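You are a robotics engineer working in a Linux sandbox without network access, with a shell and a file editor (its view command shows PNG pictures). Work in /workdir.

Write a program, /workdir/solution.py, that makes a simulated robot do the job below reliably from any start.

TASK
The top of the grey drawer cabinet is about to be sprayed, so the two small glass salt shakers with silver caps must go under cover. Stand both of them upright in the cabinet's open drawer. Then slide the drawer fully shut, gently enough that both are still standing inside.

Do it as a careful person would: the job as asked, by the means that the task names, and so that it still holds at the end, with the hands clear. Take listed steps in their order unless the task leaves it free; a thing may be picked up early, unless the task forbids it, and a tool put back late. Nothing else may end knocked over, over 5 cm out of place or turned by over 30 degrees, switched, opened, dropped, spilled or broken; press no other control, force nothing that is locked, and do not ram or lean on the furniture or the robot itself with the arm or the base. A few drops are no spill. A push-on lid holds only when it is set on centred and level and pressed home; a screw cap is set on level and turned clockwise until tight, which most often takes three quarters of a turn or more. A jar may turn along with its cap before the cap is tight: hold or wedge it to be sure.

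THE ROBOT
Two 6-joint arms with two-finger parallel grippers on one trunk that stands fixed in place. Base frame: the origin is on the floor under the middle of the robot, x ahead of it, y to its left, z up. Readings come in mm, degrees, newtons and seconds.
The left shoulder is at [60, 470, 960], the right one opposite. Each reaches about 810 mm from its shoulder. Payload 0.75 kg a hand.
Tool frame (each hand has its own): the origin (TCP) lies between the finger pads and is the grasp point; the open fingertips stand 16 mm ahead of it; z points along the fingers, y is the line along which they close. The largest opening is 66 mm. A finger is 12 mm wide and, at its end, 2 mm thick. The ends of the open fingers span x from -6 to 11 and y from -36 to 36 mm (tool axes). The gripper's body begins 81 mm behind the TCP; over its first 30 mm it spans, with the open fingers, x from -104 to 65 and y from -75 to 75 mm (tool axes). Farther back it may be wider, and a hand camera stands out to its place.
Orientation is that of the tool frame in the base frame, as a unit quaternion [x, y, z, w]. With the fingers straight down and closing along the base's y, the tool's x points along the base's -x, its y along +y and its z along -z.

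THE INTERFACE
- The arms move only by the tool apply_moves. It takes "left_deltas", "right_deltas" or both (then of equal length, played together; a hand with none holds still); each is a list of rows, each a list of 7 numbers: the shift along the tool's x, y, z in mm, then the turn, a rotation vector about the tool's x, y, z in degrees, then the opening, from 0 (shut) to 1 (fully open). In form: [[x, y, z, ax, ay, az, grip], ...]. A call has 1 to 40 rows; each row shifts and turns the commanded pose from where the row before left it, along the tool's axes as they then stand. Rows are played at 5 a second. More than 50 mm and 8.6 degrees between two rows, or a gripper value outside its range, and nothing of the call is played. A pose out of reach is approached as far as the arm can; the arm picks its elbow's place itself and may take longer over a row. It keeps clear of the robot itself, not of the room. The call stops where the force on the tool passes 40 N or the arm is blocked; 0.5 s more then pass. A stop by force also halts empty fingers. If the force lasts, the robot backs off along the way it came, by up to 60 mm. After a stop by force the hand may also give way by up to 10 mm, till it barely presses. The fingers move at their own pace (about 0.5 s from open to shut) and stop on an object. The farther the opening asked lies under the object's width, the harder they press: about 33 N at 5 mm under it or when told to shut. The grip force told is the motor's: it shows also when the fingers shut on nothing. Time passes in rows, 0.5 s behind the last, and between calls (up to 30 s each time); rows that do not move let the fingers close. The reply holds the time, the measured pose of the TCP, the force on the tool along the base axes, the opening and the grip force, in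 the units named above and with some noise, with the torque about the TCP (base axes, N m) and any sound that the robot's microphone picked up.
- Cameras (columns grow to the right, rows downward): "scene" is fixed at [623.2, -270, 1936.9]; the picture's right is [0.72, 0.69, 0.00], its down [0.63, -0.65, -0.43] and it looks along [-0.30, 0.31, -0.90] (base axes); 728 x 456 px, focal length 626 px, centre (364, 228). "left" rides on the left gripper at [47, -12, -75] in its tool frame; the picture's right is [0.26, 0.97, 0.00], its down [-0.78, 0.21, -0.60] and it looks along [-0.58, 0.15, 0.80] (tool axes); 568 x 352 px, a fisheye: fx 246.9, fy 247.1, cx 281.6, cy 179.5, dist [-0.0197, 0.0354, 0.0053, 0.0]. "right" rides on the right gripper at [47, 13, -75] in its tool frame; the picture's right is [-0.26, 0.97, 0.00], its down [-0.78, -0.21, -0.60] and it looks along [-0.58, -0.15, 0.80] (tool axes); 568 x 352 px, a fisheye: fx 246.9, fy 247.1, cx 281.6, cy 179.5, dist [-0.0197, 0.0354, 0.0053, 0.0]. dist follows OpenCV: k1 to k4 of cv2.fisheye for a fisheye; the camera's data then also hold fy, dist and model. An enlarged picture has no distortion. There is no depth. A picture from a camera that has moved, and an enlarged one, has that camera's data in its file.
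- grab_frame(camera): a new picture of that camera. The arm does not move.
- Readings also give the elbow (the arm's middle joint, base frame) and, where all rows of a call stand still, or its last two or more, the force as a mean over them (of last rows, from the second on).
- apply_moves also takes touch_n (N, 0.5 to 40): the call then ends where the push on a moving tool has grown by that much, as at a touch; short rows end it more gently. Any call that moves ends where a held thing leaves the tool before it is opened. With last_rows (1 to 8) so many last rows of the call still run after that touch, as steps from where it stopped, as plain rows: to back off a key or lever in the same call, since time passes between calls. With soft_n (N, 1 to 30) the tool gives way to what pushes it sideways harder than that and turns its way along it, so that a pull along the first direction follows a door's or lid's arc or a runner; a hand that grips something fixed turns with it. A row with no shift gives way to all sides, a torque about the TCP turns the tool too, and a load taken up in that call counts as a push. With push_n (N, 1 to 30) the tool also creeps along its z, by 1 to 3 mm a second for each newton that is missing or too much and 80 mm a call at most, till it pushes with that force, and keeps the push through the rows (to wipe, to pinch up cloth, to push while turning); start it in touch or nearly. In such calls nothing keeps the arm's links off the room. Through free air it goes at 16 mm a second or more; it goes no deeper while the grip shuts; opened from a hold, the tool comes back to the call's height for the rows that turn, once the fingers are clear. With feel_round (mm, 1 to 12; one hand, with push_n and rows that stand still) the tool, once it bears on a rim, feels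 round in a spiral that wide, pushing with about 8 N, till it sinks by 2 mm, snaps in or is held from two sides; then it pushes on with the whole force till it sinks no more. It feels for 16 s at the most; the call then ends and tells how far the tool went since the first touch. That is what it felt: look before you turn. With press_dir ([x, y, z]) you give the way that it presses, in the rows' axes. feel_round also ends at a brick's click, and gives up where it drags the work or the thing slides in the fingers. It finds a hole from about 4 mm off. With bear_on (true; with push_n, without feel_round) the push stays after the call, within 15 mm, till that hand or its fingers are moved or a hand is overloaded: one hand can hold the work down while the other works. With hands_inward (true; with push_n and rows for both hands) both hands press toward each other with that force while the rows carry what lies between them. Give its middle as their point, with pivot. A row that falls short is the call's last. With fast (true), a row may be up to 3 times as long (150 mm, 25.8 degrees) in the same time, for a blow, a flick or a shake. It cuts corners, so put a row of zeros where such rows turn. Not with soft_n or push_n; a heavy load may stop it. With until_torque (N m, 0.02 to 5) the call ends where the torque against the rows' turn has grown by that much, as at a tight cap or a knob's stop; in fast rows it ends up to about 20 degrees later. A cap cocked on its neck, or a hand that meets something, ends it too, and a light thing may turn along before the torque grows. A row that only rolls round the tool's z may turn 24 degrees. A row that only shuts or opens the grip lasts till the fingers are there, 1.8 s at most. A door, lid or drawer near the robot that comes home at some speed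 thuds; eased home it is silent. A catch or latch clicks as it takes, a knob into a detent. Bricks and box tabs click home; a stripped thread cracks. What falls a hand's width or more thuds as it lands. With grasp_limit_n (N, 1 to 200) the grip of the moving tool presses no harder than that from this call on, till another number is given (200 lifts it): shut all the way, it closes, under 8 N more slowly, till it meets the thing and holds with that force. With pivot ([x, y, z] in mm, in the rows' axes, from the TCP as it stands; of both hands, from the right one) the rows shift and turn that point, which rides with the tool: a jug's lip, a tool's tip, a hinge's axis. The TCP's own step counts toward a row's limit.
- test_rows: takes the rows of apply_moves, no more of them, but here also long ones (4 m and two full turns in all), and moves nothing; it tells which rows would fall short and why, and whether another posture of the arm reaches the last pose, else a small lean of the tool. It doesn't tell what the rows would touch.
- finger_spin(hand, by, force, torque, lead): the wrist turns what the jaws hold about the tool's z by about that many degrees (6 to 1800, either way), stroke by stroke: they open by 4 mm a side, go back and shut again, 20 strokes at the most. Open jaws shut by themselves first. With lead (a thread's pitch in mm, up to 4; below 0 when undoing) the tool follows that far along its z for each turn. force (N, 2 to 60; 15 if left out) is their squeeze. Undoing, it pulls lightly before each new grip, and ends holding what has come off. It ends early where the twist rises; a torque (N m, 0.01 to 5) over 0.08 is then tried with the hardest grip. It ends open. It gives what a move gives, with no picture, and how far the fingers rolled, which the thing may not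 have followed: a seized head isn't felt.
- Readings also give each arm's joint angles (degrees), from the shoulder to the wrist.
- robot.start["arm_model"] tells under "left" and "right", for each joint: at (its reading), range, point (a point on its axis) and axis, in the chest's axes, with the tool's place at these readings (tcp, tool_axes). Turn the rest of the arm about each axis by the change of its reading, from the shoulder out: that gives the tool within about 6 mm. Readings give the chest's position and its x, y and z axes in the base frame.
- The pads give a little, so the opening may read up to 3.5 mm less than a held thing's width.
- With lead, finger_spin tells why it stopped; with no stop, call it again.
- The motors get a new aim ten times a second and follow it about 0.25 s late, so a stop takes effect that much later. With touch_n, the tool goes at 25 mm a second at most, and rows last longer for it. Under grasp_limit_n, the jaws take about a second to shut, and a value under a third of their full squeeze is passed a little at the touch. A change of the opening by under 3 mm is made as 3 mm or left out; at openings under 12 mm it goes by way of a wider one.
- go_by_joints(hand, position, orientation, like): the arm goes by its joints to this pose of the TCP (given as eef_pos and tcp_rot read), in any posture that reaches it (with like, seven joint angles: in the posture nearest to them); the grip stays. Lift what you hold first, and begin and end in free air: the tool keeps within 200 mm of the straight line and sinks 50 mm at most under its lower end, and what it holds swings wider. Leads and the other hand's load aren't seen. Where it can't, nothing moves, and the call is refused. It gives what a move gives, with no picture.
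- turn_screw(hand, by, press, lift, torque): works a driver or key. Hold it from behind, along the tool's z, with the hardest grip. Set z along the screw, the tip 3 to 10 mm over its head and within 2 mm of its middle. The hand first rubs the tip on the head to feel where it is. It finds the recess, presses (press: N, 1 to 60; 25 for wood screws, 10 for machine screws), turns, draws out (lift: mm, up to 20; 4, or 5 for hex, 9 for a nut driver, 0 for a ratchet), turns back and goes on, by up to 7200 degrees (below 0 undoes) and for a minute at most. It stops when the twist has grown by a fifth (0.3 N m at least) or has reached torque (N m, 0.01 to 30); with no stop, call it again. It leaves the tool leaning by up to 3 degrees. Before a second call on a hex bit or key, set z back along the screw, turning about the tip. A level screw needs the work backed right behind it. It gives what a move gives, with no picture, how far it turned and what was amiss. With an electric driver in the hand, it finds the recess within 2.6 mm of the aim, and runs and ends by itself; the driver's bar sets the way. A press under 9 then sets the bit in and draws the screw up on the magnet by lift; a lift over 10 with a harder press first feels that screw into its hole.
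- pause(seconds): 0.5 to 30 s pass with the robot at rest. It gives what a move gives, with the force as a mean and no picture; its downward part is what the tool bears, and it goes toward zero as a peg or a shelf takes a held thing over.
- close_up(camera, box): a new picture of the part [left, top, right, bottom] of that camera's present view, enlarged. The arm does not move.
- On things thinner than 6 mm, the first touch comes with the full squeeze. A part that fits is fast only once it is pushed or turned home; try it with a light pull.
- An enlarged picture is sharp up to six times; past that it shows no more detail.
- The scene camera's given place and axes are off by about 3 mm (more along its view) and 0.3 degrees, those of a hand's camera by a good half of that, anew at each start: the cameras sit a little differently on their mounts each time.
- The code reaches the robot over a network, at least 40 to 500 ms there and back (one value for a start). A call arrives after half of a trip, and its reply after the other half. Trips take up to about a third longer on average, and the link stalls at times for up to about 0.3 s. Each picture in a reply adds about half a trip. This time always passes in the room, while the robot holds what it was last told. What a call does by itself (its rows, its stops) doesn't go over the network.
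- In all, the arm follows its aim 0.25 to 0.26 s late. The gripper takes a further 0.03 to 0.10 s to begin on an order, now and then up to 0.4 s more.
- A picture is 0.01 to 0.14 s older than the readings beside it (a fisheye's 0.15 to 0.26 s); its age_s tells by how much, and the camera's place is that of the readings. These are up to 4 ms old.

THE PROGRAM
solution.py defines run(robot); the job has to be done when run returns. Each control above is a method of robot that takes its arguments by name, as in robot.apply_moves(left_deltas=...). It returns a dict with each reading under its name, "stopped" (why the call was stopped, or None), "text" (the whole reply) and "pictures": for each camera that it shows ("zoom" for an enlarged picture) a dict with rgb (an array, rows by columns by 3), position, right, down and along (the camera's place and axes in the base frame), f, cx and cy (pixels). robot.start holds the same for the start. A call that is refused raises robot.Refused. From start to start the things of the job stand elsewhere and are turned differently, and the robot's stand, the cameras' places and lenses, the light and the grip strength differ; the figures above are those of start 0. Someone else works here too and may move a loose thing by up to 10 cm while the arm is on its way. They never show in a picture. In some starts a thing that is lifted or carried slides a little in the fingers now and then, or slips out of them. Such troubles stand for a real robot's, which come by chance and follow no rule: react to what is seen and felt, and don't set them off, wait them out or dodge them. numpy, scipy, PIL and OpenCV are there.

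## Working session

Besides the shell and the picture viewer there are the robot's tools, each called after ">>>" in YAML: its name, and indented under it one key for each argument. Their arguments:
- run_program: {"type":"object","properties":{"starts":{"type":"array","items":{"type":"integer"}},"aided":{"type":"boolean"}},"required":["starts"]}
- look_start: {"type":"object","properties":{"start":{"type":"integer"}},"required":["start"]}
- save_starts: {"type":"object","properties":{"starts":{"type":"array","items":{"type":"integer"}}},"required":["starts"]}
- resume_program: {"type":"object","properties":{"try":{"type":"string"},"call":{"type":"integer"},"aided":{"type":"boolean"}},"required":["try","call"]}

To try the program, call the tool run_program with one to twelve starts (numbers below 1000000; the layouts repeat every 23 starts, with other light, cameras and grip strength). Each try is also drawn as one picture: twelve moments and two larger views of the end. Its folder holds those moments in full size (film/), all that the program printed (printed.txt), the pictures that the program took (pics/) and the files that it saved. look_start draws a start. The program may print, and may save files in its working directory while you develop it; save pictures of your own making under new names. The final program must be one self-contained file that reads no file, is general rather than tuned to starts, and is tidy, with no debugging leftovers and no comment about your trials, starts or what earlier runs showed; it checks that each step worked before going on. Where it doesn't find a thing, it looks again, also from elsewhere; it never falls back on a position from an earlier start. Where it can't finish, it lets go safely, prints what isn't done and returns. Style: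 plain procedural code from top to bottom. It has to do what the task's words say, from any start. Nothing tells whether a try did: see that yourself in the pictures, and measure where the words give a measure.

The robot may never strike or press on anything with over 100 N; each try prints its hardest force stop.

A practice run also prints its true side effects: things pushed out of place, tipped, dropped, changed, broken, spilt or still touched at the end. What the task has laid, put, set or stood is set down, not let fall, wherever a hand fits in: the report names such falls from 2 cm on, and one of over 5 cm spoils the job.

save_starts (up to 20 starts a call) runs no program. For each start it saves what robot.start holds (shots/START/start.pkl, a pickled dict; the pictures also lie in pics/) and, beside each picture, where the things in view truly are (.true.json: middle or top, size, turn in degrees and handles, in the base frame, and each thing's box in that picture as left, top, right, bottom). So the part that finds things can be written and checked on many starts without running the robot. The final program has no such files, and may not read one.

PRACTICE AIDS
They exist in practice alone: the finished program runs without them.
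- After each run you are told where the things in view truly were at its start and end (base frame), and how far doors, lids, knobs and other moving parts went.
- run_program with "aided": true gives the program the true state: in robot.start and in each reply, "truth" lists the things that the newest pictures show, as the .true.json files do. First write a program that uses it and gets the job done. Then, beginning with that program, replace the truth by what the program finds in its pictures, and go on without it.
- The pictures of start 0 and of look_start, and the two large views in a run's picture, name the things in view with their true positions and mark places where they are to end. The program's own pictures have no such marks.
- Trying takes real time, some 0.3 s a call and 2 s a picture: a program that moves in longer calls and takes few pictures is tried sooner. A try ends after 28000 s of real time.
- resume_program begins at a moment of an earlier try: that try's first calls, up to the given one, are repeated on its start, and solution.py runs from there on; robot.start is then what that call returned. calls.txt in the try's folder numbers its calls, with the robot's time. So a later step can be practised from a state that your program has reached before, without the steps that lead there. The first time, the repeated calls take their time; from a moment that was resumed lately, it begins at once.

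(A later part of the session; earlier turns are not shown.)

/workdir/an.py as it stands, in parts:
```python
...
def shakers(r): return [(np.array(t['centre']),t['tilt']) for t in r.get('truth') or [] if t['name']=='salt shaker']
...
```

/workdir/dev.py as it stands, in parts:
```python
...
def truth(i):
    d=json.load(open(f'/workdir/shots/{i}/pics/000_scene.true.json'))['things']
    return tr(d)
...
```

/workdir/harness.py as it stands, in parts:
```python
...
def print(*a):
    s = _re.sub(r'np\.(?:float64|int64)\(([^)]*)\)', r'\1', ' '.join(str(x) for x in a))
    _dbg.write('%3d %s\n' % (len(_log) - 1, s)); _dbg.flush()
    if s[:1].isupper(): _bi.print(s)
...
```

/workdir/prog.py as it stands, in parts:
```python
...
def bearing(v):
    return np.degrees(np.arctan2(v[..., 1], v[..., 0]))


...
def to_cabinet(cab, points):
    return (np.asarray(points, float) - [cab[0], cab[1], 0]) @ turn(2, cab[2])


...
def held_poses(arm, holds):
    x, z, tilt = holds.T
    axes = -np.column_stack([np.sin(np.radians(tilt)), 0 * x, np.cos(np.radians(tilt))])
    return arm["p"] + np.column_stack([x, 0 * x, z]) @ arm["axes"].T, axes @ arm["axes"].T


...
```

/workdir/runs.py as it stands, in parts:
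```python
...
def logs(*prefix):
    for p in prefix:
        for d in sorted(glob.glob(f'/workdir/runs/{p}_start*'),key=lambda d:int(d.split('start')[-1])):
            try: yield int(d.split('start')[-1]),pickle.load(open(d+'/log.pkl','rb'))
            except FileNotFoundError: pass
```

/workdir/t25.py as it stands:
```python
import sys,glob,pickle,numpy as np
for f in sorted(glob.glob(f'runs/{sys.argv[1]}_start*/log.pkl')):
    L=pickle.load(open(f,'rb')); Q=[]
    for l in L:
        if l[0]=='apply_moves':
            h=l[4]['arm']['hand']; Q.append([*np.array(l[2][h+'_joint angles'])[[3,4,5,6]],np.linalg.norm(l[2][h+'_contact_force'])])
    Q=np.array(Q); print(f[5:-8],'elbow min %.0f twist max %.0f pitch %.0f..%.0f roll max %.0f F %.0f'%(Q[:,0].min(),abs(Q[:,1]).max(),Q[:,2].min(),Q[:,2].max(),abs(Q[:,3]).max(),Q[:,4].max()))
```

>>> run_program:
  starts: [52,53,54,55,56,57,58,59,60,61,62,70]
  aided: true

```text
start 52: the program ran to its end; ended at 262 s after 137 calls; force stops 0; side effects: none; picture: runs/019_start52/film.png
truly, at the start (base frame, mm): salt shaker middle [533.0, 36.0, 936.0], turned -102.0 degrees; tart tins drawer inside top [433.0, 200.0, 764.0], turned -90.0 degrees; salt shaker middle [560.0, 100.0, 936.0], turned 34.0 degrees; tart tins drawer middle [378.0, 200.0, 796.0], slid to 200.0 (shut 0.0, open 228.0); tart tin middle [620.0, 397.0, 910.0], turned -91.0 degrees
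truly, at the end (base frame, mm): salt shaker middle [578.0, 152.0, 800.0], turned -149.0 degrees; tart tins drawer inside top [633.0, 200.0, 764.0], turned -90.0 degrees; salt shaker middle [609.0, 234.0, 800.0], turned 144.0 degrees; tart tins drawer middle [578.0, 200.0, 796.0], slid to -0.0 (shut 0.0, open 228.0); tart tin middle [620.0, 397.0, 910.0], turned -91.0 degrees
truly, parts that move: tart tins drawer slides from 0 (shut) to 228 (open) mm: 200 at the start, -0 to 200 on the way, -0 at the end; nozzles drawer slides from 0 (shut) to 228 (open) mm: 0 at the start, 0 to 0 on the way, 0 at the end; pourers drawer slides from 0 (shut) to 228 (open) mm: 0 at the start, 0 to 0 on the way, 0 at the end; napkin rings drawer slides from 0 (shut) to 228 (open) mm: 0 at the start, 0 to 0 on the way, 0 at the end; dariole molds drawer slides from 0 (shut) to 228 (open) mm: 0 at the start, 0 to 0 on the way, 0 at the end; descaler spray trigger turns from 0 (shut) to 24 (open) degrees: -0 at the start, -0 to -0 on the way, -0 at the end; egg cups drawer slides from 0 (shut) to 228 (open) mm: 0 at the start, 0 to 0 on the way, 0 at the end; measuring cups drawer slides from 0 (shut) to 228 (open) mm: 0 at the start, 0 to 0 on the way, 0 at the end
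Done: both shakers stand in the drawer and it is shut.

start 53: the program ran to its end; ended at 332 s after 154 calls; force stops 0; side effects: none; picture: runs/019_start53/film.png
truly, at the start (base frame, mm): salt shaker middle [436.0, -366.0, 936.0], turned 130.0 degrees; tart tins drawer inside top [412.0, -200.0, 764.0], turned -135.0 degrees; salt shaker middle [573.0, -266.0, 936.0], turned 158.0 degrees; tart tins drawer middle [374.0, -161.0, 796.0], slid to 200.0 (shut 0.0, open 228.0); sponge middle [431.0, -474.0, 916.0]; descaler spray bottle middle [432.0, -615.0, 1028.0], turned 45.0 degrees; descaler spray trigger middle [404.0, -643.0, 1102.0], turned to -0.0 degrees (shut 0.0, open 24.0); dariole molds drawer middle [360.0, -458.0, 796.0], slid to 0.0 (shut 0.0, open 228.0); tart tin middle [683.0, -193.0, 910.0], turned -136.0 degrees; egg cups drawer middle [360.0, -458.0, 675.0], slid to 0.0 (shut 0.0, open 228.0); napkin rings drawer middle [515.0, -303.0, 675.0], slid to 0.0 (shut 0.0, open 228.0)
truly, at the end (base frame, mm): tart tins drawer middle [515.0, -303.0, 796.0], slid to -0.0 (shut 0.0, open 228.0); descaler spray trigger middle [404.0, -643.0, 1102.0], turned to -0.0 degrees (shut 0.0, open 24.0); descaler spray bottle middle [432.0, -615.0, 1028.0], turned 45.0 degrees; sponge middle [431.0, -474.0, 916.0]; dariole molds drawer middle [360.0, -458.0, 796.0], slid to 0.0 (shut 0.0, open 228.0)
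truly, parts that move: tart tins drawer slides from 0 (shut) to 228 (open) mm: 200 at the start, -0 to 200 on the way, -0 at the end; descaler spray trigger turns from 0 (shut) to 24 (open) degrees: -0 at the start, -0 to -0 on the way, -0 at the end; dariole molds drawer slides from 0 (shut) to 228 (open) mm: 0 at the start, 0 to 0 on the way, 0 at the end; egg cups drawer slides from 0 (shut) to 228 (open) mm: 0 at the start, 0 to 0 on the way, 0 at the end; napkin rings drawer slides from 0 (shut) to 228 (open) mm: 0 at the start, 0 to 0 on the way, 0 at the end; nozzles drawer slides from 0 (shut) to 228 (open) mm: 0 at the start, 0 to 0 on the way, 0 at the end; pourers drawer slides from 0 (shut) to 228 (open) mm: 0 at the start, 0 to 0 on the way, 0 at the end; measuring cups drawer slides from 0 (shut) to 228 (open) mm: 0 at the start, 0 to 0 on the way, 0 at the end
Done: both shakers stand in the drawer and it is shut.

start 54: the program ran to its end; ended at 255 s after 140 calls; force stops 0; side effects: none; picture: runs/019_start54/film.png
truly, at the start (base frame, mm): salt shaker middle [541.0, 180.0, 936.0], turned 23.0 degrees; tart tins drawer inside top [433.0, 200.0, 764.0], turned -90.0 degrees; salt shaker middle [585.0, 254.0, 936.0], turned 24.0 degrees; tart tins drawer middle [378.0, 200.0, 796.0], slid to 200.0 (shut 0.0, open 228.0); tart tin middle [620.0, 397.0, 910.0], turned -91.0 degrees; nozzles drawer middle [578.0, 419.0, 796.0], slid to 0.0 (shut 0.0, open 228.0); dariole mold middle [554.0, 23.0, 791.0], turned 26.0 degrees; dariole mold middle [551.0, -63.0, 791.0], turned -75.0 degrees; sponge middle [640.0, 20.0, 916.0]; dariole molds drawer middle [578.0, -19.0, 796.0], slid to 0.0 (shut 0.0, open 228.0); pourers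 drawer middle [578.0, 419.0, 675.0], slid to 0.0 (shut 0.0, open 228.0)
truly, at the end (base frame, mm): salt shaker middle [619.0, 229.0, 800.0], turned 94.0 degrees; salt shaker middle [570.0, 154.0, 800.0], turned -44.0 degrees; tart tins drawer middle [578.0, 200.0, 796.0], slid to -0.0 (shut 0.0, open 228.0); tart tin middle [620.0, 397.0, 910.0], turned -91.0 degrees
truly, parts that move: tart tins drawer slides from 0 (shut) to 228 (open) mm: 200 at the start, -0 to 200 on the way, -0 at the end; nozzles drawer slides from 0 (shut) to 228 (open) mm: 0 at the start, 0 to 0 on the way, 0 at the end; dariole molds drawer slides from 0 (shut) to 228 (open) mm: 0 at the start, 0 to 0 on the way, 0 at the end; pourers drawer slides from 0 (shut) to 228 (open) mm: 0 at the start, 0 to 0 on the way, 0 at the end; napkin rings drawer slides from 0 (shut) to 228 (open) mm: 0 at the start, 0 to 0 on the way, 0 at the end; descaler spray trigger turns from 0 (shut) to 24 (open) degrees: -0 at the start, -0 to -0 on the way, -0 at the end; egg cups drawer slides from 0 (shut) to 228 (open) mm: 0 at the start, 0 to 0 on the way, 0 at the end; measuring cups drawer slides from 0 (shut) to 228 (open) mm: 0 at the start, 0 to 0 on the way, 0 at the end
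Done: both shakers stand in the drawer and it is shut.

start 55: the program ran to its end; ended at 302 s after 155 calls; force stops 0; side effects: none; picture: runs/019_start55/film.png
truly, at the start (base frame, mm): salt shaker middle [641.0, 158.0, 936.0], turned 12.0 degrees; tart tins drawer inside top [432.0, 200.0, 764.0], turned -90.0 degrees; salt shaker middle [501.0, 191.0, 936.0], turned 168.0 degrees; tart tins drawer middle [378.0, 200.0, 796.0], slid to 200.0 (shut 0.0, open 228.0); tart tin middle [619.0, 397.0, 910.0], turned -91.0 degrees
truly, at the end (base frame, mm): salt shaker middle [617.0, 233.0, 800.0], turned 79.0 degrees; tart tins drawer inside top [633.0, 200.0, 764.0], turned -90.0 degrees; salt shaker middle [571.0, 156.0, 800.0], turned 115.0 degrees; tart tins drawer middle [578.0, 200.0, 796.0], slid to -0.0 (shut 0.0, open 228.0); tart tin middle [619.0, 397.0, 910.0], turned -91.0 degrees
truly, parts that move: tart tins drawer slides from 0 (shut) to 228 (open) mm: 200 at the start, -0 to 200 on the way, -0 at the end; nozzles drawer slides from 0 (shut) to 228 (open) mm: 0 at the start, 0 to 0 on the way, 0 at the end; pourers drawer slides from 0 (shut) to 228 (open) mm: 0 at the start, 0 to 0 on the way, 0 at the end; napkin rings drawer slides from 0 (shut) to 228 (open) mm: 0 at the start, 0 to 0 on the way, 0 at the end; dariole molds drawer slides from 0 (shut) to 228 (open) mm: 0 at the start, 0 to 0 on the way, 0 at the end; descaler spray trigger turns from 0 (shut) to 24 (open) degrees: -0 at the start, -0 to -0 on the way, -0 at the end; egg cups drawer slides from 0 (shut) to 228 (open) mm: 0 at the start, 0 to 0 on the way, 0 at the end; measuring cups drawer slides from 0 (shut) to 228 (open) mm: 0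 at the start, 0 to 0 on the way, 0 at the end
Done: both shakers stand in the drawer and it is shut.

start 56: the program ran to its end; ended at 358 s after 198 calls; force stops 0; side effects: none; picture: runs/019_start56/film.png
truly, at the start (base frame, mm): salt shaker middle [526.0, 25.0, 936.0], turned 63.0 degrees; tart tins drawer inside top [432.0, 200.0, 764.0], turned -90.0 degrees; salt shaker middle [661.0, 218.0, 936.0], turned 112.0 degrees; tart tins drawer middle [378.0, 200.0, 796.0], slid to 200.0 (shut 0.0, open 228.0); tart tin middle [619.0, 397.0, 910.0], turned -91.0 degrees; nozzles drawer middle [578.0, 419.0, 796.0], slid to 0.0 (shut 0.0, open 228.0)
truly, at the end (base frame, mm): salt shaker middle [608.0, 229.0, 800.0], turned 153.0 degrees; tart tins drawer inside top [633.0, 200.0, 764.0], turned -90.0 degrees; salt shaker middle [562.0, 155.0, 800.0], turned 45.0 degrees; tart tins drawer middle [578.0, 200.0, 796.0], slid to -0.0 (shut 0.0, open 228.0); tart tin middle [619.0, 397.0, 910.0], turned -91.0 degrees
truly, parts that move: tart tins drawer slides from 0 (shut) to 228 (open) mm: 200 at the start, -0 to 200 on the way, -0 at the end; nozzles drawer slides from 0 (shut) to 228 (open) mm: 0 at the start, 0 to 0 on the way, 0 at the end; pourers drawer slides from 0 (shut) to 228 (open) mm: 0 at the start, 0 to 0 on the way, 0 at the end; napkin rings drawer slides from 0 (shut) to 228 (open) mm: 0 at the start, 0 to 0 on the way, 0 at the end; dariole molds drawer slides from 0 (shut) to 228 (open) mm: 0 at the start, 0 to 0 on the way, 0 at the end; descaler spray trigger turns from 0 (shut) to 24 (open) degrees: -0 at the start, -0 to -0 on the way, -0 at the end; egg cups drawer slides from 0 (shut) to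 228 (open) mm: 0 at the start, 0 to 0 on the way, 0 at the end; card stands drawer slides from 0 (shut) to 228 (open) mm: 0 at the start, 0 to 0 on the way, 0 at the end
STOP 32 stow_both/bring_to_corner/rise/move_away/<genexpr>/move/play/send stopped in row 4 (left hand): the held thing left the tool; the commanded pose is now the measured one
STOP 59 stow_both/bring_to_corner/settle/move/play/send stopped in row 5 (left hand): the held thing left the tool; the commanded pose is now the measured one
Done: both shakers stand in the drawer and it is shut.

start 57: the program ran to its end; ended at 322 s after 170 calls; force stops 0; side effects: none; picture: runs/019_start57/film.png
truly, at the start (base frame, mm): salt shaker middle [492.0, -1.0, 936.0], turned -29.0 degrees; tart tins drawer inside top [433.0, 100.0, 764.0], turned -90.0 degrees; salt shaker middle [577.0, 79.0, 936.0], turned 118.0 degrees; tart tins drawer middle [378.0, 100.0, 796.0], slid to 200.0 (shut 0.0, open 228.0); tart tin middle [619.0, 297.0, 910.0], turned -91.0 degrees; nozzles drawer middle [578.0, 319.0, 796.0], slid to 0.0 (shut 0.0, open 228.0); pourers drawer middle [578.0, 319.0, 675.0], slid to 0.0 (shut 0.0, open 228.0)
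truly, at the end (base frame, mm): salt shaker middle [618.0, 124.0, 800.0], turned 56.0 degrees; tart tins drawer inside top [633.0, 100.0, 764.0], turned -90.0 degrees; salt shaker middle [568.0, 48.0, 800.0], turned 84.0 degrees; tart tins drawer middle [578.0, 100.0, 796.0], slid to -0.0 (shut 0.0, open 228.0)
truly, parts that move: tart tins drawer slides from 0 (shut) to 228 (open) mm: 200 at the start, -0 to 200 on the way, -0 at the end; nozzles drawer slides from 0 (shut) to 228 (open) mm: 0 at the start, 0 to 0 on the way, 0 at the end; pourers drawer slides from 0 (shut) to 228 (open) mm: 0 at the start, 0 to 0 on the way, 0 at the end; napkin rings drawer slides from 0 (shut) to 228 (open) mm: 0 at the start, 0 to 0 on the way, 0 at the end; dariole molds drawer slides from 0 (shut) to 228 (open) mm: 0 at the start, 0 to 0 on the way, 0 at the end; descaler spray trigger turns from 0 (shut) to 24 (open) degrees: -0 at the start, -0 to -0 on the way, -0 at the end; egg cups drawer slides from 0 (shut) to 228 (open) mm: 0 at the start, 0 to 0 on the way, 0 at the end; measuring cups drawer slides from 0 (shut) to 228 (open) mm: 0 at the start, 0 to 0 on the way, 0 at the end
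STOP 39 stow_both/bring_to_corner/settle/move/play/send stopped in row 11 (left hand): the held thing left the tool; the commanded pose is now the measured one
Done: both shakers stand in the drawer and it is shut.

start 58: the program ran to its end; ended at 252 s after 142 calls; force stops 0; side effects: none; picture: runs/019_start58/film.png
truly, at the start (base frame, mm): salt shaker middle [533.0, -397.0, 936.0], turned 118.0 degrees; tart tins drawer inside top [412.0, -200.0, 764.0], turned -135.0 degrees; salt shaker middle [453.0, -259.0, 936.0], turned -61.0 degrees; tart tins drawer middle [374.0, -161.0, 796.0], slid to 200.0 (shut 0.0, open 228.0); descaler spray trigger middle [404.0, -643.0, 1102.0], turned to -0.0 degrees (shut 0.0, open 24.0); sponge middle [431.0, -474.0, 916.0]; descaler spray bottle middle [432.0, -615.0, 1028.0], turned 45.0 degrees; dariole molds drawer middle [360.0, -458.0, 796.0], slid to 0.0 (shut 0.0, open 228.0)
truly, at the end (base frame, mm): tart tins drawer middle [515.0, -303.0, 796.0], slid to -0.0 (shut 0.0, open 228.0); descaler spray trigger middle [404.0, -643.0, 1102.0], turned to -0.0 degrees (shut 0.0, open 24.0); descaler spray bottle middle [432.0, -615.0, 1028.0], turned 45.0 degrees; sponge middle [431.0, -474.0, 916.0]; dariole molds drawer middle [360.0, -458.0, 796.0], slid to 0.0 (shut 0.0, open 228.0)
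truly, parts that move: tart tins drawer slides from 0 (shut) to 228 (open) mm: 200 at the start, -0 to 200 on the way, -0 at the end; descaler spray trigger turns from 0 (shut) to 24 (open) degrees: -0 at the start, -0 to -0 on the way, -0 at the end; dariole molds drawer slides from 0 (shut) to 228 (open) mm: 0 at the start, 0 to 0 on the way, 0 at the end; napkin rings drawer slides from 0 (shut) to 228 (open) mm: 0 at the start, 0 to 0 on the way, 0 at the end; egg cups drawer slides from 0 (shut) to 228 (open) mm: 0 at the start, 0 to 0 on the way, 0 at the end; nozzles drawer slides from 0 (shut) to 228 (open) mm: 0 at the start, 0 to 0 on the way, 0 at the end; pourers drawer slides from 0 (shut) to 228 (open) mm: 0 at the start, 0 to 0 on the way, 0 at the end; measuring cups drawer slides from 0 (shut) to 228 (open) mm: 0 at the start, 0 to 0 on the way, 0 at the end
Done: both shakers stand in the drawer and it is shut.

start 59: the program ran to its end; ended at 275 s after 160 calls; force stops 0; side effects: none; picture: runs/019_start59/film.png
truly, at the start (base frame, mm): salt shaker middle [506.0, 39.0, 936.0], turned 31.0 degrees; tart tins drawer inside top [432.0, 250.0, 764.0], turned -90.0 degrees; salt shaker middle [644.0, 229.0, 936.0], turned 0.0 degrees; tart tins drawer middle [378.0, 250.0, 796.0], slid to 200.0 (shut 0.0, open 228.0); tart tin middle [619.0, 447.0, 910.0], turned -91.0 degrees; nozzles drawer middle [578.0, 469.0, 796.0], slid to 0.0 (shut 0.0, open 228.0)
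truly, at the end (base frame, mm): salt shaker middle [571.0, 201.0, 800.0], turned -17.0 degrees; tart tins drawer inside top [633.0, 250.0, 764.0], turned -90.0 degrees; salt shaker middle [626.0, 278.0, 800.0], turned 58.0 degrees; tart tins drawer middle [578.0, 250.0, 796.0], slid to -0.0 (shut 0.0, open 228.0); tart tin middle [619.0, 447.0, 910.0], turned -91.0 degrees
truly, parts that move: tart tins drawer slides from 0 (shut) to 228 (open) mm: 200 at the start, -0 to 200 on the way, -0 at the end; nozzles drawer slides from 0 (shut) to 228 (open) mm: 0 at the start, 0 to 0 on the way, 0 at the end; pourers drawer slides from 0 (shut) to 228 (open) mm: 0 at the start, 0 to 0 on the way, 0 at the end; napkin rings drawer slides from 0 (shut) to 228 (open) mm: 0 at the start, 0 to 0 on the way, 0 at the end; dariole molds drawer slides from 0 (shut) to 228 (open) mm: 0 at the start, 0 to 0 on the way, 0 at the end; descaler spray trigger turns from 0 (shut) to 24 (open) degrees: -0 at the start, -0 to -0 on the way, -0 at the end; egg cups drawer slides from 0 (shut) to 228 (open) mm: 0 at the start, 0 to 0 on the way, 0 at the end; measuring cups drawer slides from 0 (shut) to 228 (open) mm: 0 at the start, 0 to 0 on the way, 0 at the end
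Done: both shakers stand in the drawer and it is shut.

start 60: the program ran to its end; ended at 391 s after 251 calls; force stops 0; side effects: none; picture: runs/019_start60/film.png
truly, at the start (base frame, mm): salt shaker middle [554.0, -125.0, 936.0], turned -94.0 degrees; tart tins drawer inside top [433.0, 100.0, 764.0], turned -90.0 degrees; salt shaker middle [640.0, 143.0, 936.0], turned 12.0 degrees; tart tins drawer middle [378.0, 100.0, 796.0], slid to 200.0 (shut 0.0, open 228.0); tart tin middle [619.0, 297.0, 910.0], turned -91.0 degrees; nozzles drawer middle [578.0, 319.0, 796.0], slid to 0.0 (shut 0.0, open 228.0); sponge middle [640.0, -80.0, 916.0]; dariole mold middle [554.0, -77.0, 791.0], turned 26.0 degrees
truly, at the end (base frame, mm): salt shaker middle [618.0, 63.0, 800.0], turned -24.0 degrees; salt shaker middle [618.0, 130.0, 800.0], turned 78.0 degrees; tart tins drawer middle [578.0, 100.0, 796.0], slid to -0.0 (shut 0.0, open 228.0)
truly, parts that move: tart tins drawer slides from 0 (shut) to 228 (open) mm: 200 at the start, -0 to 200 on the way, -0 at the end; nozzles drawer slides from 0 (shut) to 228 (open) mm: 0 at the start, 0 to 0 on the way, 0 at the end; pourers drawer slides from 0 (shut) to 228 (open) mm: 0 at the start, 0 to 0 on the way, 0 at the end; napkin rings drawer slides from 0 (shut) to 228 (open) mm: 0 at the start, 0 to 0 on the way, 0 at the end; dariole molds drawer slides from 0 (shut) to 228 (open) mm: 0 at the start, 0 to 0 on the way, 0 at the end; descaler spray trigger turns from 0 (shut) to 24 (open) degrees: -0 at the start, -0 to -0 on the way, -0 at the end; egg cups drawer slides from 0 (shut) to 228 (open) mm: 0 at the start, 0 to 0 on the way, 0 at the end; measuring cups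 drawer slides from 0 (shut) to 228 (open) mm: 0 at the start, 0 to 0 on the way, 0 at the end
Done: both shakers stand in the drawer and it is shut.

start 61: the program ran to its end; ended at 230 s after 143 calls; force stops 0; side effects: none; picture: runs/019_start61/film.png
truly, at the start (base frame, mm): salt shaker middle [488.0, -238.0, 936.0], turned 6.0 degrees; tart tins drawer inside top [412.0, -200.0, 764.0], turned -135.0 degrees; salt shaker middle [470.0, -382.0, 936.0], turned -88.0 degrees; tart tins drawer middle [374.0, -161.0, 796.0], slid to 200.0 (shut 0.0, open 228.0); descaler spray trigger middle [404.0, -643.0, 1102.0], turned to -0.0 degrees (shut 0.0, open 24.0); sponge middle [431.0, -474.0, 916.0]; descaler spray bottle middle [432.0, -615.0, 1028.0], turned 45.0 degrees; dariole molds drawer middle [360.0, -458.0, 796.0], slid to 0.0 (shut 0.0, open 228.0); dariole mold middle [310.0, -470.0, 791.0], turned -120.0 degrees; dariole mold middle [373.0, -411.0, 791.0], turned -19.0 degrees; dariole mold middle [370.0, -528.0, 791.0], turned -87.0 degrees
truly, at the end (base frame, mm): salt shaker middle [568.0, -291.0, 800.0], turned -30.0 degrees; tart tins drawer middle [515.0, -303.0, 796.0], slid to -0.0 (shut 0.0, open 228.0); descaler spray trigger middle [404.0, -643.0, 1102.0], turned to -0.0 degrees (shut 0.0, open 24.0); descaler spray bottle middle [432.0, -615.0, 1028.0], turned 45.0 degrees; sponge middle [431.0, -474.0, 916.0]; dariole mold middle [310.0, -470.0, 791.0], turned -120.0 degrees; dariole molds drawer middle [360.0, -458.0, 796.0], slid to 0.0 (shut 0.0, open 228.0); dariole mold middle [370.0, -528.0, 791.0], turned -87.0 degrees; dariole mold middle [373.0, -411.0, 791.0], turned -19.0 degrees
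truly, parts that move: tart tins drawer slides from 0 (shut) to 228 (open) mm: 200 at the start, -0 to 200 on the way, -0 at the end; descaler spray trigger turns from 0 (shut) to 24 (open) degrees: -0 at the start, -0 to -0 on the way, -0 at the end; dariole molds drawer slides from 0 (shut) to 228 (open) mm: 0 at the start, 0 to 0 on the way, 0 at the end; nozzles drawer slides from 0 (shut) to 228 (open) mm: 0 at the start, 0 to 0 on the way, 0 at the end; napkin rings drawer slides from 0 (shut) to 228 (open) mm: 0 at the start, 0 to 0 on the way, 0 at the end; egg cups drawer slides from 0 (shut) to 228 (open) mm: 0 at the start, 0 to 0 on the way, 0 at the end; pourers drawer slides from 0 (shut) to 228 (open) mm: 0 at the start, 0 to 0 on the way, 0 at the end; measuring cups drawer slides from 0 (shut) to 228 (open) mm: 0 at the start, 0 to 0 on the way, 0 at the end
Done: both shakers stand in the drawer and it is shut.

start 62: the program ran to its end; ended at 328 s after 203 calls; force stops 0; side effects: none; picture: runs/019_start62/film.png
truly, at the start (base frame, mm): salt shaker middle [554.0, 16.0, 936.0], turned -157.0 degrees; tart tins drawer inside top [482.0, 200.0, 764.0], turned -90.0 degrees; salt shaker middle [540.0, 146.0, 936.0], turned -39.0 degrees; tart tins drawer middle [428.0, 200.0, 796.0], slid to 200.0 (shut 0.0, open 228.0)
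truly, at the end (base frame, mm): salt shaker middle [665.0, 233.0, 800.0], turned -83.0 degrees; salt shaker middle [670.0, 158.0, 800.0], turned -35.0 degrees; tart tins drawer middle [628.0, 200.0, 796.0], slid to -0.0 (shut 0.0, open 228.0)
truly, parts that move: tart tins drawer slides from 0 (shut) to 228 (open) mm: 200 at the start, -0 to 200 on the way, -0 at the end; nozzles drawer slides from 0 (shut) to 228 (open) mm: 0 at the start, 0 to 0 on the way, 0 at the end; dariole molds drawer slides from 0 (shut) to 228 (open) mm: 0 at the start, 0 to 0 on the way, 0 at the end; napkin rings drawer slides from 0 (shut) to 228 (open) mm: 0 at the start, 0 to 0 on the way, 0 at the end; egg cups drawer slides from 0 (shut) to 228 (open) mm: 0 at the start, 0 to 0 on the way, 0 at the end; pourers drawer slides from 0 (shut) to 228 (open) mm: 0 at the start, 0 to 0 on the way, 0 at the end; measuring cups drawer slides from 0 (shut) to 228 (open) mm: 0 at the start, 0 to 0 on the way, 0 at the end; card stands drawer slides from 0 (shut) to 228 (open) mm: 0 at the start, 0 to 0 on the way, 0 at the end
Done: both shakers stand in the drawer and it is shut.

start 70: the program ran to its end; ended at 289 s after 144 calls; force stops 0; side effects: none; picture: runs/019_start70/film.png
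truly, at the start (base frame, mm): salt shaker middle [494.0, -7.0, 936.0], turned -38.0 degrees; tart tins drawer inside top [432.0, 150.0, 764.0], turned -90.0 degrees; salt shaker middle [691.0, 223.0, 936.0], turned 151.0 degrees; tart tins drawer middle [378.0, 150.0, 796.0], slid to 200.0 (shut 0.0, open 228.0); tart tin middle [619.0, 347.0, 910.0], turned -91.0 degrees; nozzles drawer middle [578.0, 369.0, 796.0], slid to 0.0 (shut 0.0, open 228.0)
truly, at the end (base frame, mm): salt shaker middle [578.0, 104.0, 800.0], turned -81.0 degrees; salt shaker middle [617.0, 182.0, 800.0], turned -147.0 degrees; tart tins drawer middle [578.0, 150.0, 796.0], slid to -0.0 (shut 0.0, open 228.0)
truly, parts that move: tart tins drawer slides from 0 (shut) to 228 (open) mm: 200 at the start, -0 to 200 on the way, -0 at the end; nozzles drawer slides from 0 (shut) to 228 (open) mm: 0 at the start, 0 to 0 on the way, 0 at the end; pourers drawer slides from 0 (shut) to 228 (open) mm: 0 at the start, 0 to 0 on the way, 0 at the end; napkin rings drawer slides from 0 (shut) to 228 (open) mm: 0 at the start, 0 to 0 on the way, 0 at the end; dariole molds drawer slides from 0 (shut) to 228 (open) mm: 0 at the start, 0 to 0 on the way, 0 at the end; descaler spray trigger turns from 0 (shut) to 24 (open) degrees: -0 at the start, -0 to -0 on the way, -0 at the end; egg cups drawer slides from 0 (shut) to 228 (open) mm: 0 at the start, 0 to 0 on the way, 0 at the end; measuring cups drawer slides from 0 (shut) to 228 (open) mm: 0 at the start, 0 to 0 on the way, 0 at the end
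Done: both shakers stand in the drawer and it is shut.
```

```bash
cd /workdir && python an.py 019 2>&1 | grep -v "held z 8[34]" | cut -c1-150; python t25.py 019
```

```text
== 52
    15 job left 35 (15, 23, 20, 31, 35, '') [  88. -100.] [-62.  35.] 50 45.0
   58 held z 800 err [-5.  -0.4 -0.5] tilt 0
    68 job left 30 (13, 15, 15, 50, -45, '') [  60. -164.] [-91. -45.] -90 45.0
   107 held z 800 err [-5.9 -0.4 -0.5] tilt 0
   end [(array([-95., -48., 800.]), 0), (array([-64.,  34., 800.]), 0)]
== 53
    16 job right 25 (22, 17, 27, 50, 35, '') [119.  69.] [-62.  35.] 40 45.0
    25   there False
    33 job right 30 (20, 18, 23, 50, 35, '') [119.  68.] [-62.  35.] 30 45.0
   70 held z 800 err [-2.6 -2.7  1.9] tilt 0
    80 job right 15 (22, 15, 31, 50, -15, '') [  94. -101.] [-91. -15.] 60 45.0
   120 held z 800 err [-0.7 -2.2  1.9] tilt 0
   end [(array([-92.3, -14.8, 800. ]), 0), (array([-64.7,  32.5, 800. ]), 0)]
== 54
    15 job left 30 (20, 21, 24, 48, -5, '') [ 68. -19.] [-52.  35.] 40 45.0
   57 held z 800 err [-6.4 -3.3  2.3] tilt 1
    67 job left 20 (22, 17, 24, 50, -45, '') [112.  55.] [-101.  -45.] -90 45.0
   111 held z 800 err [-3.7 -0.1  1.1] tilt 0
   end [(array([-54.,  29., 800.]), 0), (array([-103.,  -46.,  800.]), 0)]
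== 55
    15 job left 40 (18, 23, 18, 32, 115, '') [168. -42.] [-52.  35.] 40 45.0
   58 held z 800 err [-6.2 -1.2  0.6] tilt 0
    68 job left 15 (22, 20, 19, 50, -15, '') [29. -9.] [-91. -15.] 70 45.0
   75 MOVED to [ 64. -95.] in stow_both/approach/hand_sees/hand_close_up hand dist 66 [array([168., -42.]), array([28., -9.])]
    83 job left 25 (21, 16, 20, 50, -45, '') [ 64. -95.] [-101.  -45.] -90 45.0
   103 slid [3.2 3.  2.5 0.1] 954.0
   127 held z 800 err [-3.9  2.9  1.6] tilt 1
   end [(array([-56.,  33., 800.]), 0), (array([-102.,  -44.,  800.]), 0)]
== 56
    15 job left 40 (18, 23, 22, 50, 35, '') [189.  17.] [-52.  35.] 40 45.0
    32 STOP 32 stow_both/bring_to_corner/rise/move_away/<genexpr>/move/play/send stopped in row 4 (left hand): the held thing left the tool; the comma
    33 empty 0.0 [666. 231. 998.]
   37 MOVED to [198.  18.] in stow_both/survey/measure_drawer hand dist 523 [array([  53., -175.]), array([188.,  18.])]
    41 job left 40 (18, 23, 20, 50, 35, '') [199.  16.] [-52.  35.] 40 45.0
    58 slid [ 6.7 -4.   0.1 -1.8] 995.0
    59 STOP 59 stow_both/bring_to_corner/settle/move/play/send stopped in row 5 (left hand): the held thing left the tool; the commanded pose is now t
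   63 MOVED to [165.  18.] in stow_both/survey/measure_drawer hand dist 521 [array([  53., -175.]), array([188.,  18.]), array([198.,  18.])]
    67 job left 35 (19, 23, 24, 50, 35, '') [  52. -176.] [-61.  35.] 50 45.0
   107 held z 801 err [-8.1 -2.  -0.1] tilt 3
   117 job left 30 (17, 14, 19, 50, -45, '') [166.  16.] [-100.  -45.] -90 45.0
   165 held z 800 err [-12.3   0.6  -0.8] tilt 0
   end [(array([-65.,  29., 800.]), 0), (array([-111.,  -45.,  800.]), 0)]
== 57
    15 job left 35 (19, 23, 21, 50, 35, '') [104. -23.] [-62.  35.] 40 45.0
    39 STOP 39 stow_both/bring_to_corner/settle/move/play/send stopped in row 11 (left hand): the held thing left the tool; the commanded pose is now 
   43 MOVED to [48. 21.] in stow_both/survey/measure_drawer hand dist 562 [array([  19., -101.]), array([104., -21.])]
    47 job left 35 (21, 23, 18, 38, -85, '') [  19. -103.] [-62.  35.] 40 45.0
    70 slid [11.7 -2.8 -3.9 -0.6] 994.0
   88 held z 802 err [ 2.1 -8.5  3. ] tilt 6
    98 job left 20 (21, 17, 18, 50, -5, '') [48. 20.] [-112.  -45.] -90 45.0
   142 held z 800 err [-0.9 -1.7  0.2] tilt 0
   end [(array([-55.,  24., 800.]), 0), (array([-105.,  -52.,  800.]), 0)]
== 58
    16 job right 25 (20, 18, 23, 50, 115, '') [183. -53.] [-62.  35.] 40 45.0
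   62 held z 800 err [-5.1 -2.8  2.3] tilt 1
    72 job right 15 (22, 15, 32, 50, -15, '') [ 28. -12.] [-91. -15.] 60 45.0
   112 held z 800 err [-3.4 -3.2  2.4] tilt 0
   end [(array([-66.8,  36.1, 800. ]), 0), (array([-94.4, -14.1, 800. ]), 0)]
== 59
    15 job left 35 (21, 23, 22, 50, 35, '') [172. -22.] [-62.  35.] 50 45.0
   19 MOVED to [236.   2.] in stow_both/approach/hand_sees/hand_close_up hand dist 110 [array([  33., -211.]), array([171., -21.])]
    27 job left 45 (16, 21, 16, 50, 35, '') [236.   1.] [-52.  35.] 40 45.0
   70 held z 800 err [ 1.6 -7.  -2.8] tilt 0
    80 job left 25 (16, 17, 19, 50, -45, '') [  33. -213.] [-102.  -45.] -90 45.0
    88   there False
    96 job left 25 (16, 17, 19, 50, -45, '') [  33. -213.] [-102.  -45.] -90 45.0
   133 held z 800 err [-1.8 -2.7 -1.8] tilt 0
   end [(array([-102.,  -49.,  800.]), 0), (array([-47.,  28., 800.]), 0)]
== 60
    15 job left 40 (16, 22, 19, 50, 35, '') [166.  43.] [-52.  35.] 40 45.0
   62 held z 800 err [-4.8 -3.   2.9] tilt 0
    72 job right 30 (22, 6, 6, 50, -145, 'R') [  80. -225.] [-120.  -25.] 90 45.0
   98 held z 936 err [-5.4 16.9 -7.9] tilt 0
   100 held z 975 err [-4.6 17.5 -8.4] tilt 1
   102 held z 968 err [-7.5 15.  -8.3] tilt 1
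   103 held z 968 err [-7.6 14.9 -8.5] tilt 1
   109 held z 936 err [-8.6 15.1 -9.2] tilt 0
   113 MOVED to [  29. -129.] in stow_both/survey/measure_drawer hand dist 505 [array([  81., -225.]), array([167.,  43.])]
   117 job left 40 (17, 10, 17, 50, -35, '') [  28. -129.] [-52. -35.] -10 45.0
   124 MOVED to [  60. -221.] in stow_both/approach/hand_sees/hand_close_up hand dist 70 [array([  81., -225.]), array([167.,  43.]), array([  29., -1
   132 job right 30 (22, 6, 6, 50, -145, 'R') [  59. -221.] [-120.  -25.] 90 45.0
   159 held z 937 err [-5.3 16.8 -9.1] tilt 0
   161 held z 976 err [-5.  16.7 -9.7] tilt 1
   163 held z 969 err [-6.8 15.7 -8.3] tilt 1
   164 held z 969 err [-7.  15.6 -8.2] tilt 1
   170 held z 936 err [-8.5 13.9 -8.5] tilt 0
   178 job left 35 (10, 13, 10, 50, -35, '') [  28. -129.] [-52. -35.] -10 45.0
   219 held z 800 err [-6.3 -1.7 -1.5] tilt 0
   end [(array([-54., -37., 800.]), 0), (array([-55.,  30., 800.]), 0)]
== 61
    16 job right 25 (21, 19, 25, 50, 35, '') [39. 25.] [-62.  35.] 40 45.0
   61 held z 800 err [-5.2  7.4 -0.3] tilt 0
    71 job right 15 (22, 19, 25, 50, -25, '') [129. -90.] [-62. -25.] 0 45.0
   111 held z 800 err [-3.1  5.8 -1.5] tilt 1
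   end [(array([-66.1,  46.7, 800. ]), 0), (array([-65.4, -17.7, 800. ]), 0)]
== 62
    15 job left 20 (21, 14, 17, 50, -35, '') [ 17. -54.] [-52. -35.] -30 45.0
   60 held z 800 err [-8.6 -0.2  3.4] tilt 0
    70 job left 40 (17, 15, 19, 50, 35, '') [  31. -184.] [-52.  35.] 20 45.0
   77 MOVED to [  82. -255.] in stow_both/approach/hand_sees/hand_close_up hand dist 66 [array([  31., -184.]), array([ 17., -54.])]
    85 job right 55 (12, -2, 5, 50, -165, 'R') [  82. -255.] [-130.  -45.] 90 45.0
   112 held z 938 err [-14.7   8.3  -9.5] tilt 0
   114 held z 976 err [-12.3   7.7  -7. ] tilt 1
   116 held z 975 err [-13.8   3.6  -7.4] tilt 1
   128 MOVED to [  24. -163.] in stow_both/survey/measure_drawer hand dist 586 [array([  31., -184.]), array([ 17., -54.]), array([  82., -255.])]
   132 job left 40 (17, 15, 21, 50, 35, '') [  24. -162.] [-52.  35.] 20 45.0
   173 held z 800 err [-11.6  -0.9   1.5] tilt 1
   end [(array([-58.,  33., 800.]), 0), (array([-53., -42., 800.]), 0)]
== 70
    15 job left 40 (15, 23, 21, 50, 35, '') [217.  71.] [-52.  35.] 40 45.0
   56 held z 800 err [-7.  -2.8  1. ] tilt 0
    66 job left 30 (14, 14, 14, 50, -45, '') [  20. -157.] [-90. -45.] -90 45.0
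    98 slid [ 2.9  5.3  3.3 -0.5] 963.0
   113 held z 800 err [-5.6  1.7  1.2] tilt 0
   end [(array([-95., -46., 800.]), 0), (array([-56.,  32., 800.]), 0)]
019_start52 elbow min 54 twist max 53 pitch 32..98 roll max 132 F 31
019_start53 elbow min 78 twist max 52 pitch 31..98 roll max 122 F 21
019_start54 elbow min 64 twist max 56 pitch 32..98 roll max 129 F 34
019_start55 elbow min 52 twist max 56 pitch 35..98 roll max 128 F 30
019_start56 elbow min 56 twist max 54 pitch 32..98 roll max 132 F 32
019_start57 elbow min 47 twist max 51 pitch 42..98 roll max 120 F 33
019_start58 elbow min 60 twist max 52 pitch 33..98 roll max 127 F 25
019_start59 elbow min 50 twist max 62 pitch 34..98 roll max 138 F 31
019_start60 elbow min 49 twist max 48 pitch 33..98 roll max 126 F 31
019_start61 elbow min 73 twist max 54 pitch 36..98 roll max 121 F 21
019_start62 elbow min 49 twist max 61 pitch 23..98 roll max 124 F 34
019_start70 elbow min 49 twist max 56 pitch 34..98 roll max 122 F 36
```

```bash
cd /workdir && cat > t26.py <<'E'
import sys
from dev import *; from runs import *; from prog import *
from an import shakers
rows=[]
for run_ in sys.argv[1:]:
  for i,L in logs(run_):
    o,R,S=truth(i%23); e=o+233*R[:,0]; cab=np.array([e[0],e[1],bearing(R[:,0]),200])
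    for k,l in enumerate(L):
        st=l[4] or {}
        if l[0]=='close_up' and l[3].endswith('set_down/carry/check_hold/hand_close_up') and 'stand_in' in l[3] and shakers(l[2]):
            a=st['arm']; cap,ax=held_poses(a,a['hold'][None]); mid=cap[0]-23.5*ax[0]
            c,t=min(shakers(l[2]),key=lambda s:np.linalg.norm(s[0]-mid))
            err=to_cabinet(cab,c)-to_cabinet(st['cab'],mid)
            hd=bearing(a['axes'][:,2])-cab[2]
            rows.append([i,a['hand']=='left',round(cab[2]),hd,*err,st['cab'][3]-200,to_cabinet(cab,[*st['cab'][:2],0])[0],t])
R=np.array(rows,float)
for name,m in (('left',R[:,1]==1),('right45',(R[:,1]==0)&(R[:,2]<-20)),('right0',(R[:,1]==0)&(R[:,2]>-20))):
    for lo,hi in ((-100,-60),(-60,15),(15,100)):
        mm=m&(R[:,3]>lo)&(R[:,3]<=hi)
        if mm.sum(): print(name,lo,hi,mm.sum(),'mean',R[mm,4:].mean(0),'sd',R[mm,4:].std(0))
print('all',R[:,4:].mean(0),R[:,4:].std(0)); print(np.corrcoef(R[:,4:].T)[0].round(2).tolist())
E
python t26.py 017 018 019
```

```text
left -100 -60 13 mean [-4.4  0.6  1.  -0.  -0.9  0.9] sd [2.9 1.7 1.  1.  3.3 0.5]
left -60 15 3 mean [-6.2 -0.7  0.  -0.3  1.7  0.7] sd [1.1 0.7 2.6 0.5 6.  0.5]
left 15 100 19 mean [-4.6 -2.6  0.5 -0.  -1.4  1.3] sd [2.8 2.5 2.3 0.8 4.9 1.2]
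right45 -60 15 3 mean [-3.5  2.3  0.8  1.3  1.2  1. ] sd [0.2 2.4 1.6 0.3 2.6 0. ]
right45 15 100 13 mean [-4.  -1.5  1.2  0.3  0.3  0.6] sd [1.6 2.6 1.1 0.8 5.4 0.7]
right0 -60 15 2 mean [-3.2  0.9  0.9  1.4  0.9  0.5] sd [0.8 0.9 0.1 0.1 3.  0.5]
right0 15 100 3 mean [-1.2 -4.1 -1.5  1.   1.2  1.7] sd [1.  3.4 2.4 0.6 2.5 1.7]
all [-4.2 -1.2  0.6  0.2 -0.4  1. ] [2.5 2.8 1.9 0.9 4.7 1. ]
[1.0, -0.24, -0.17, 0.52, 0.19, 0.25]
```

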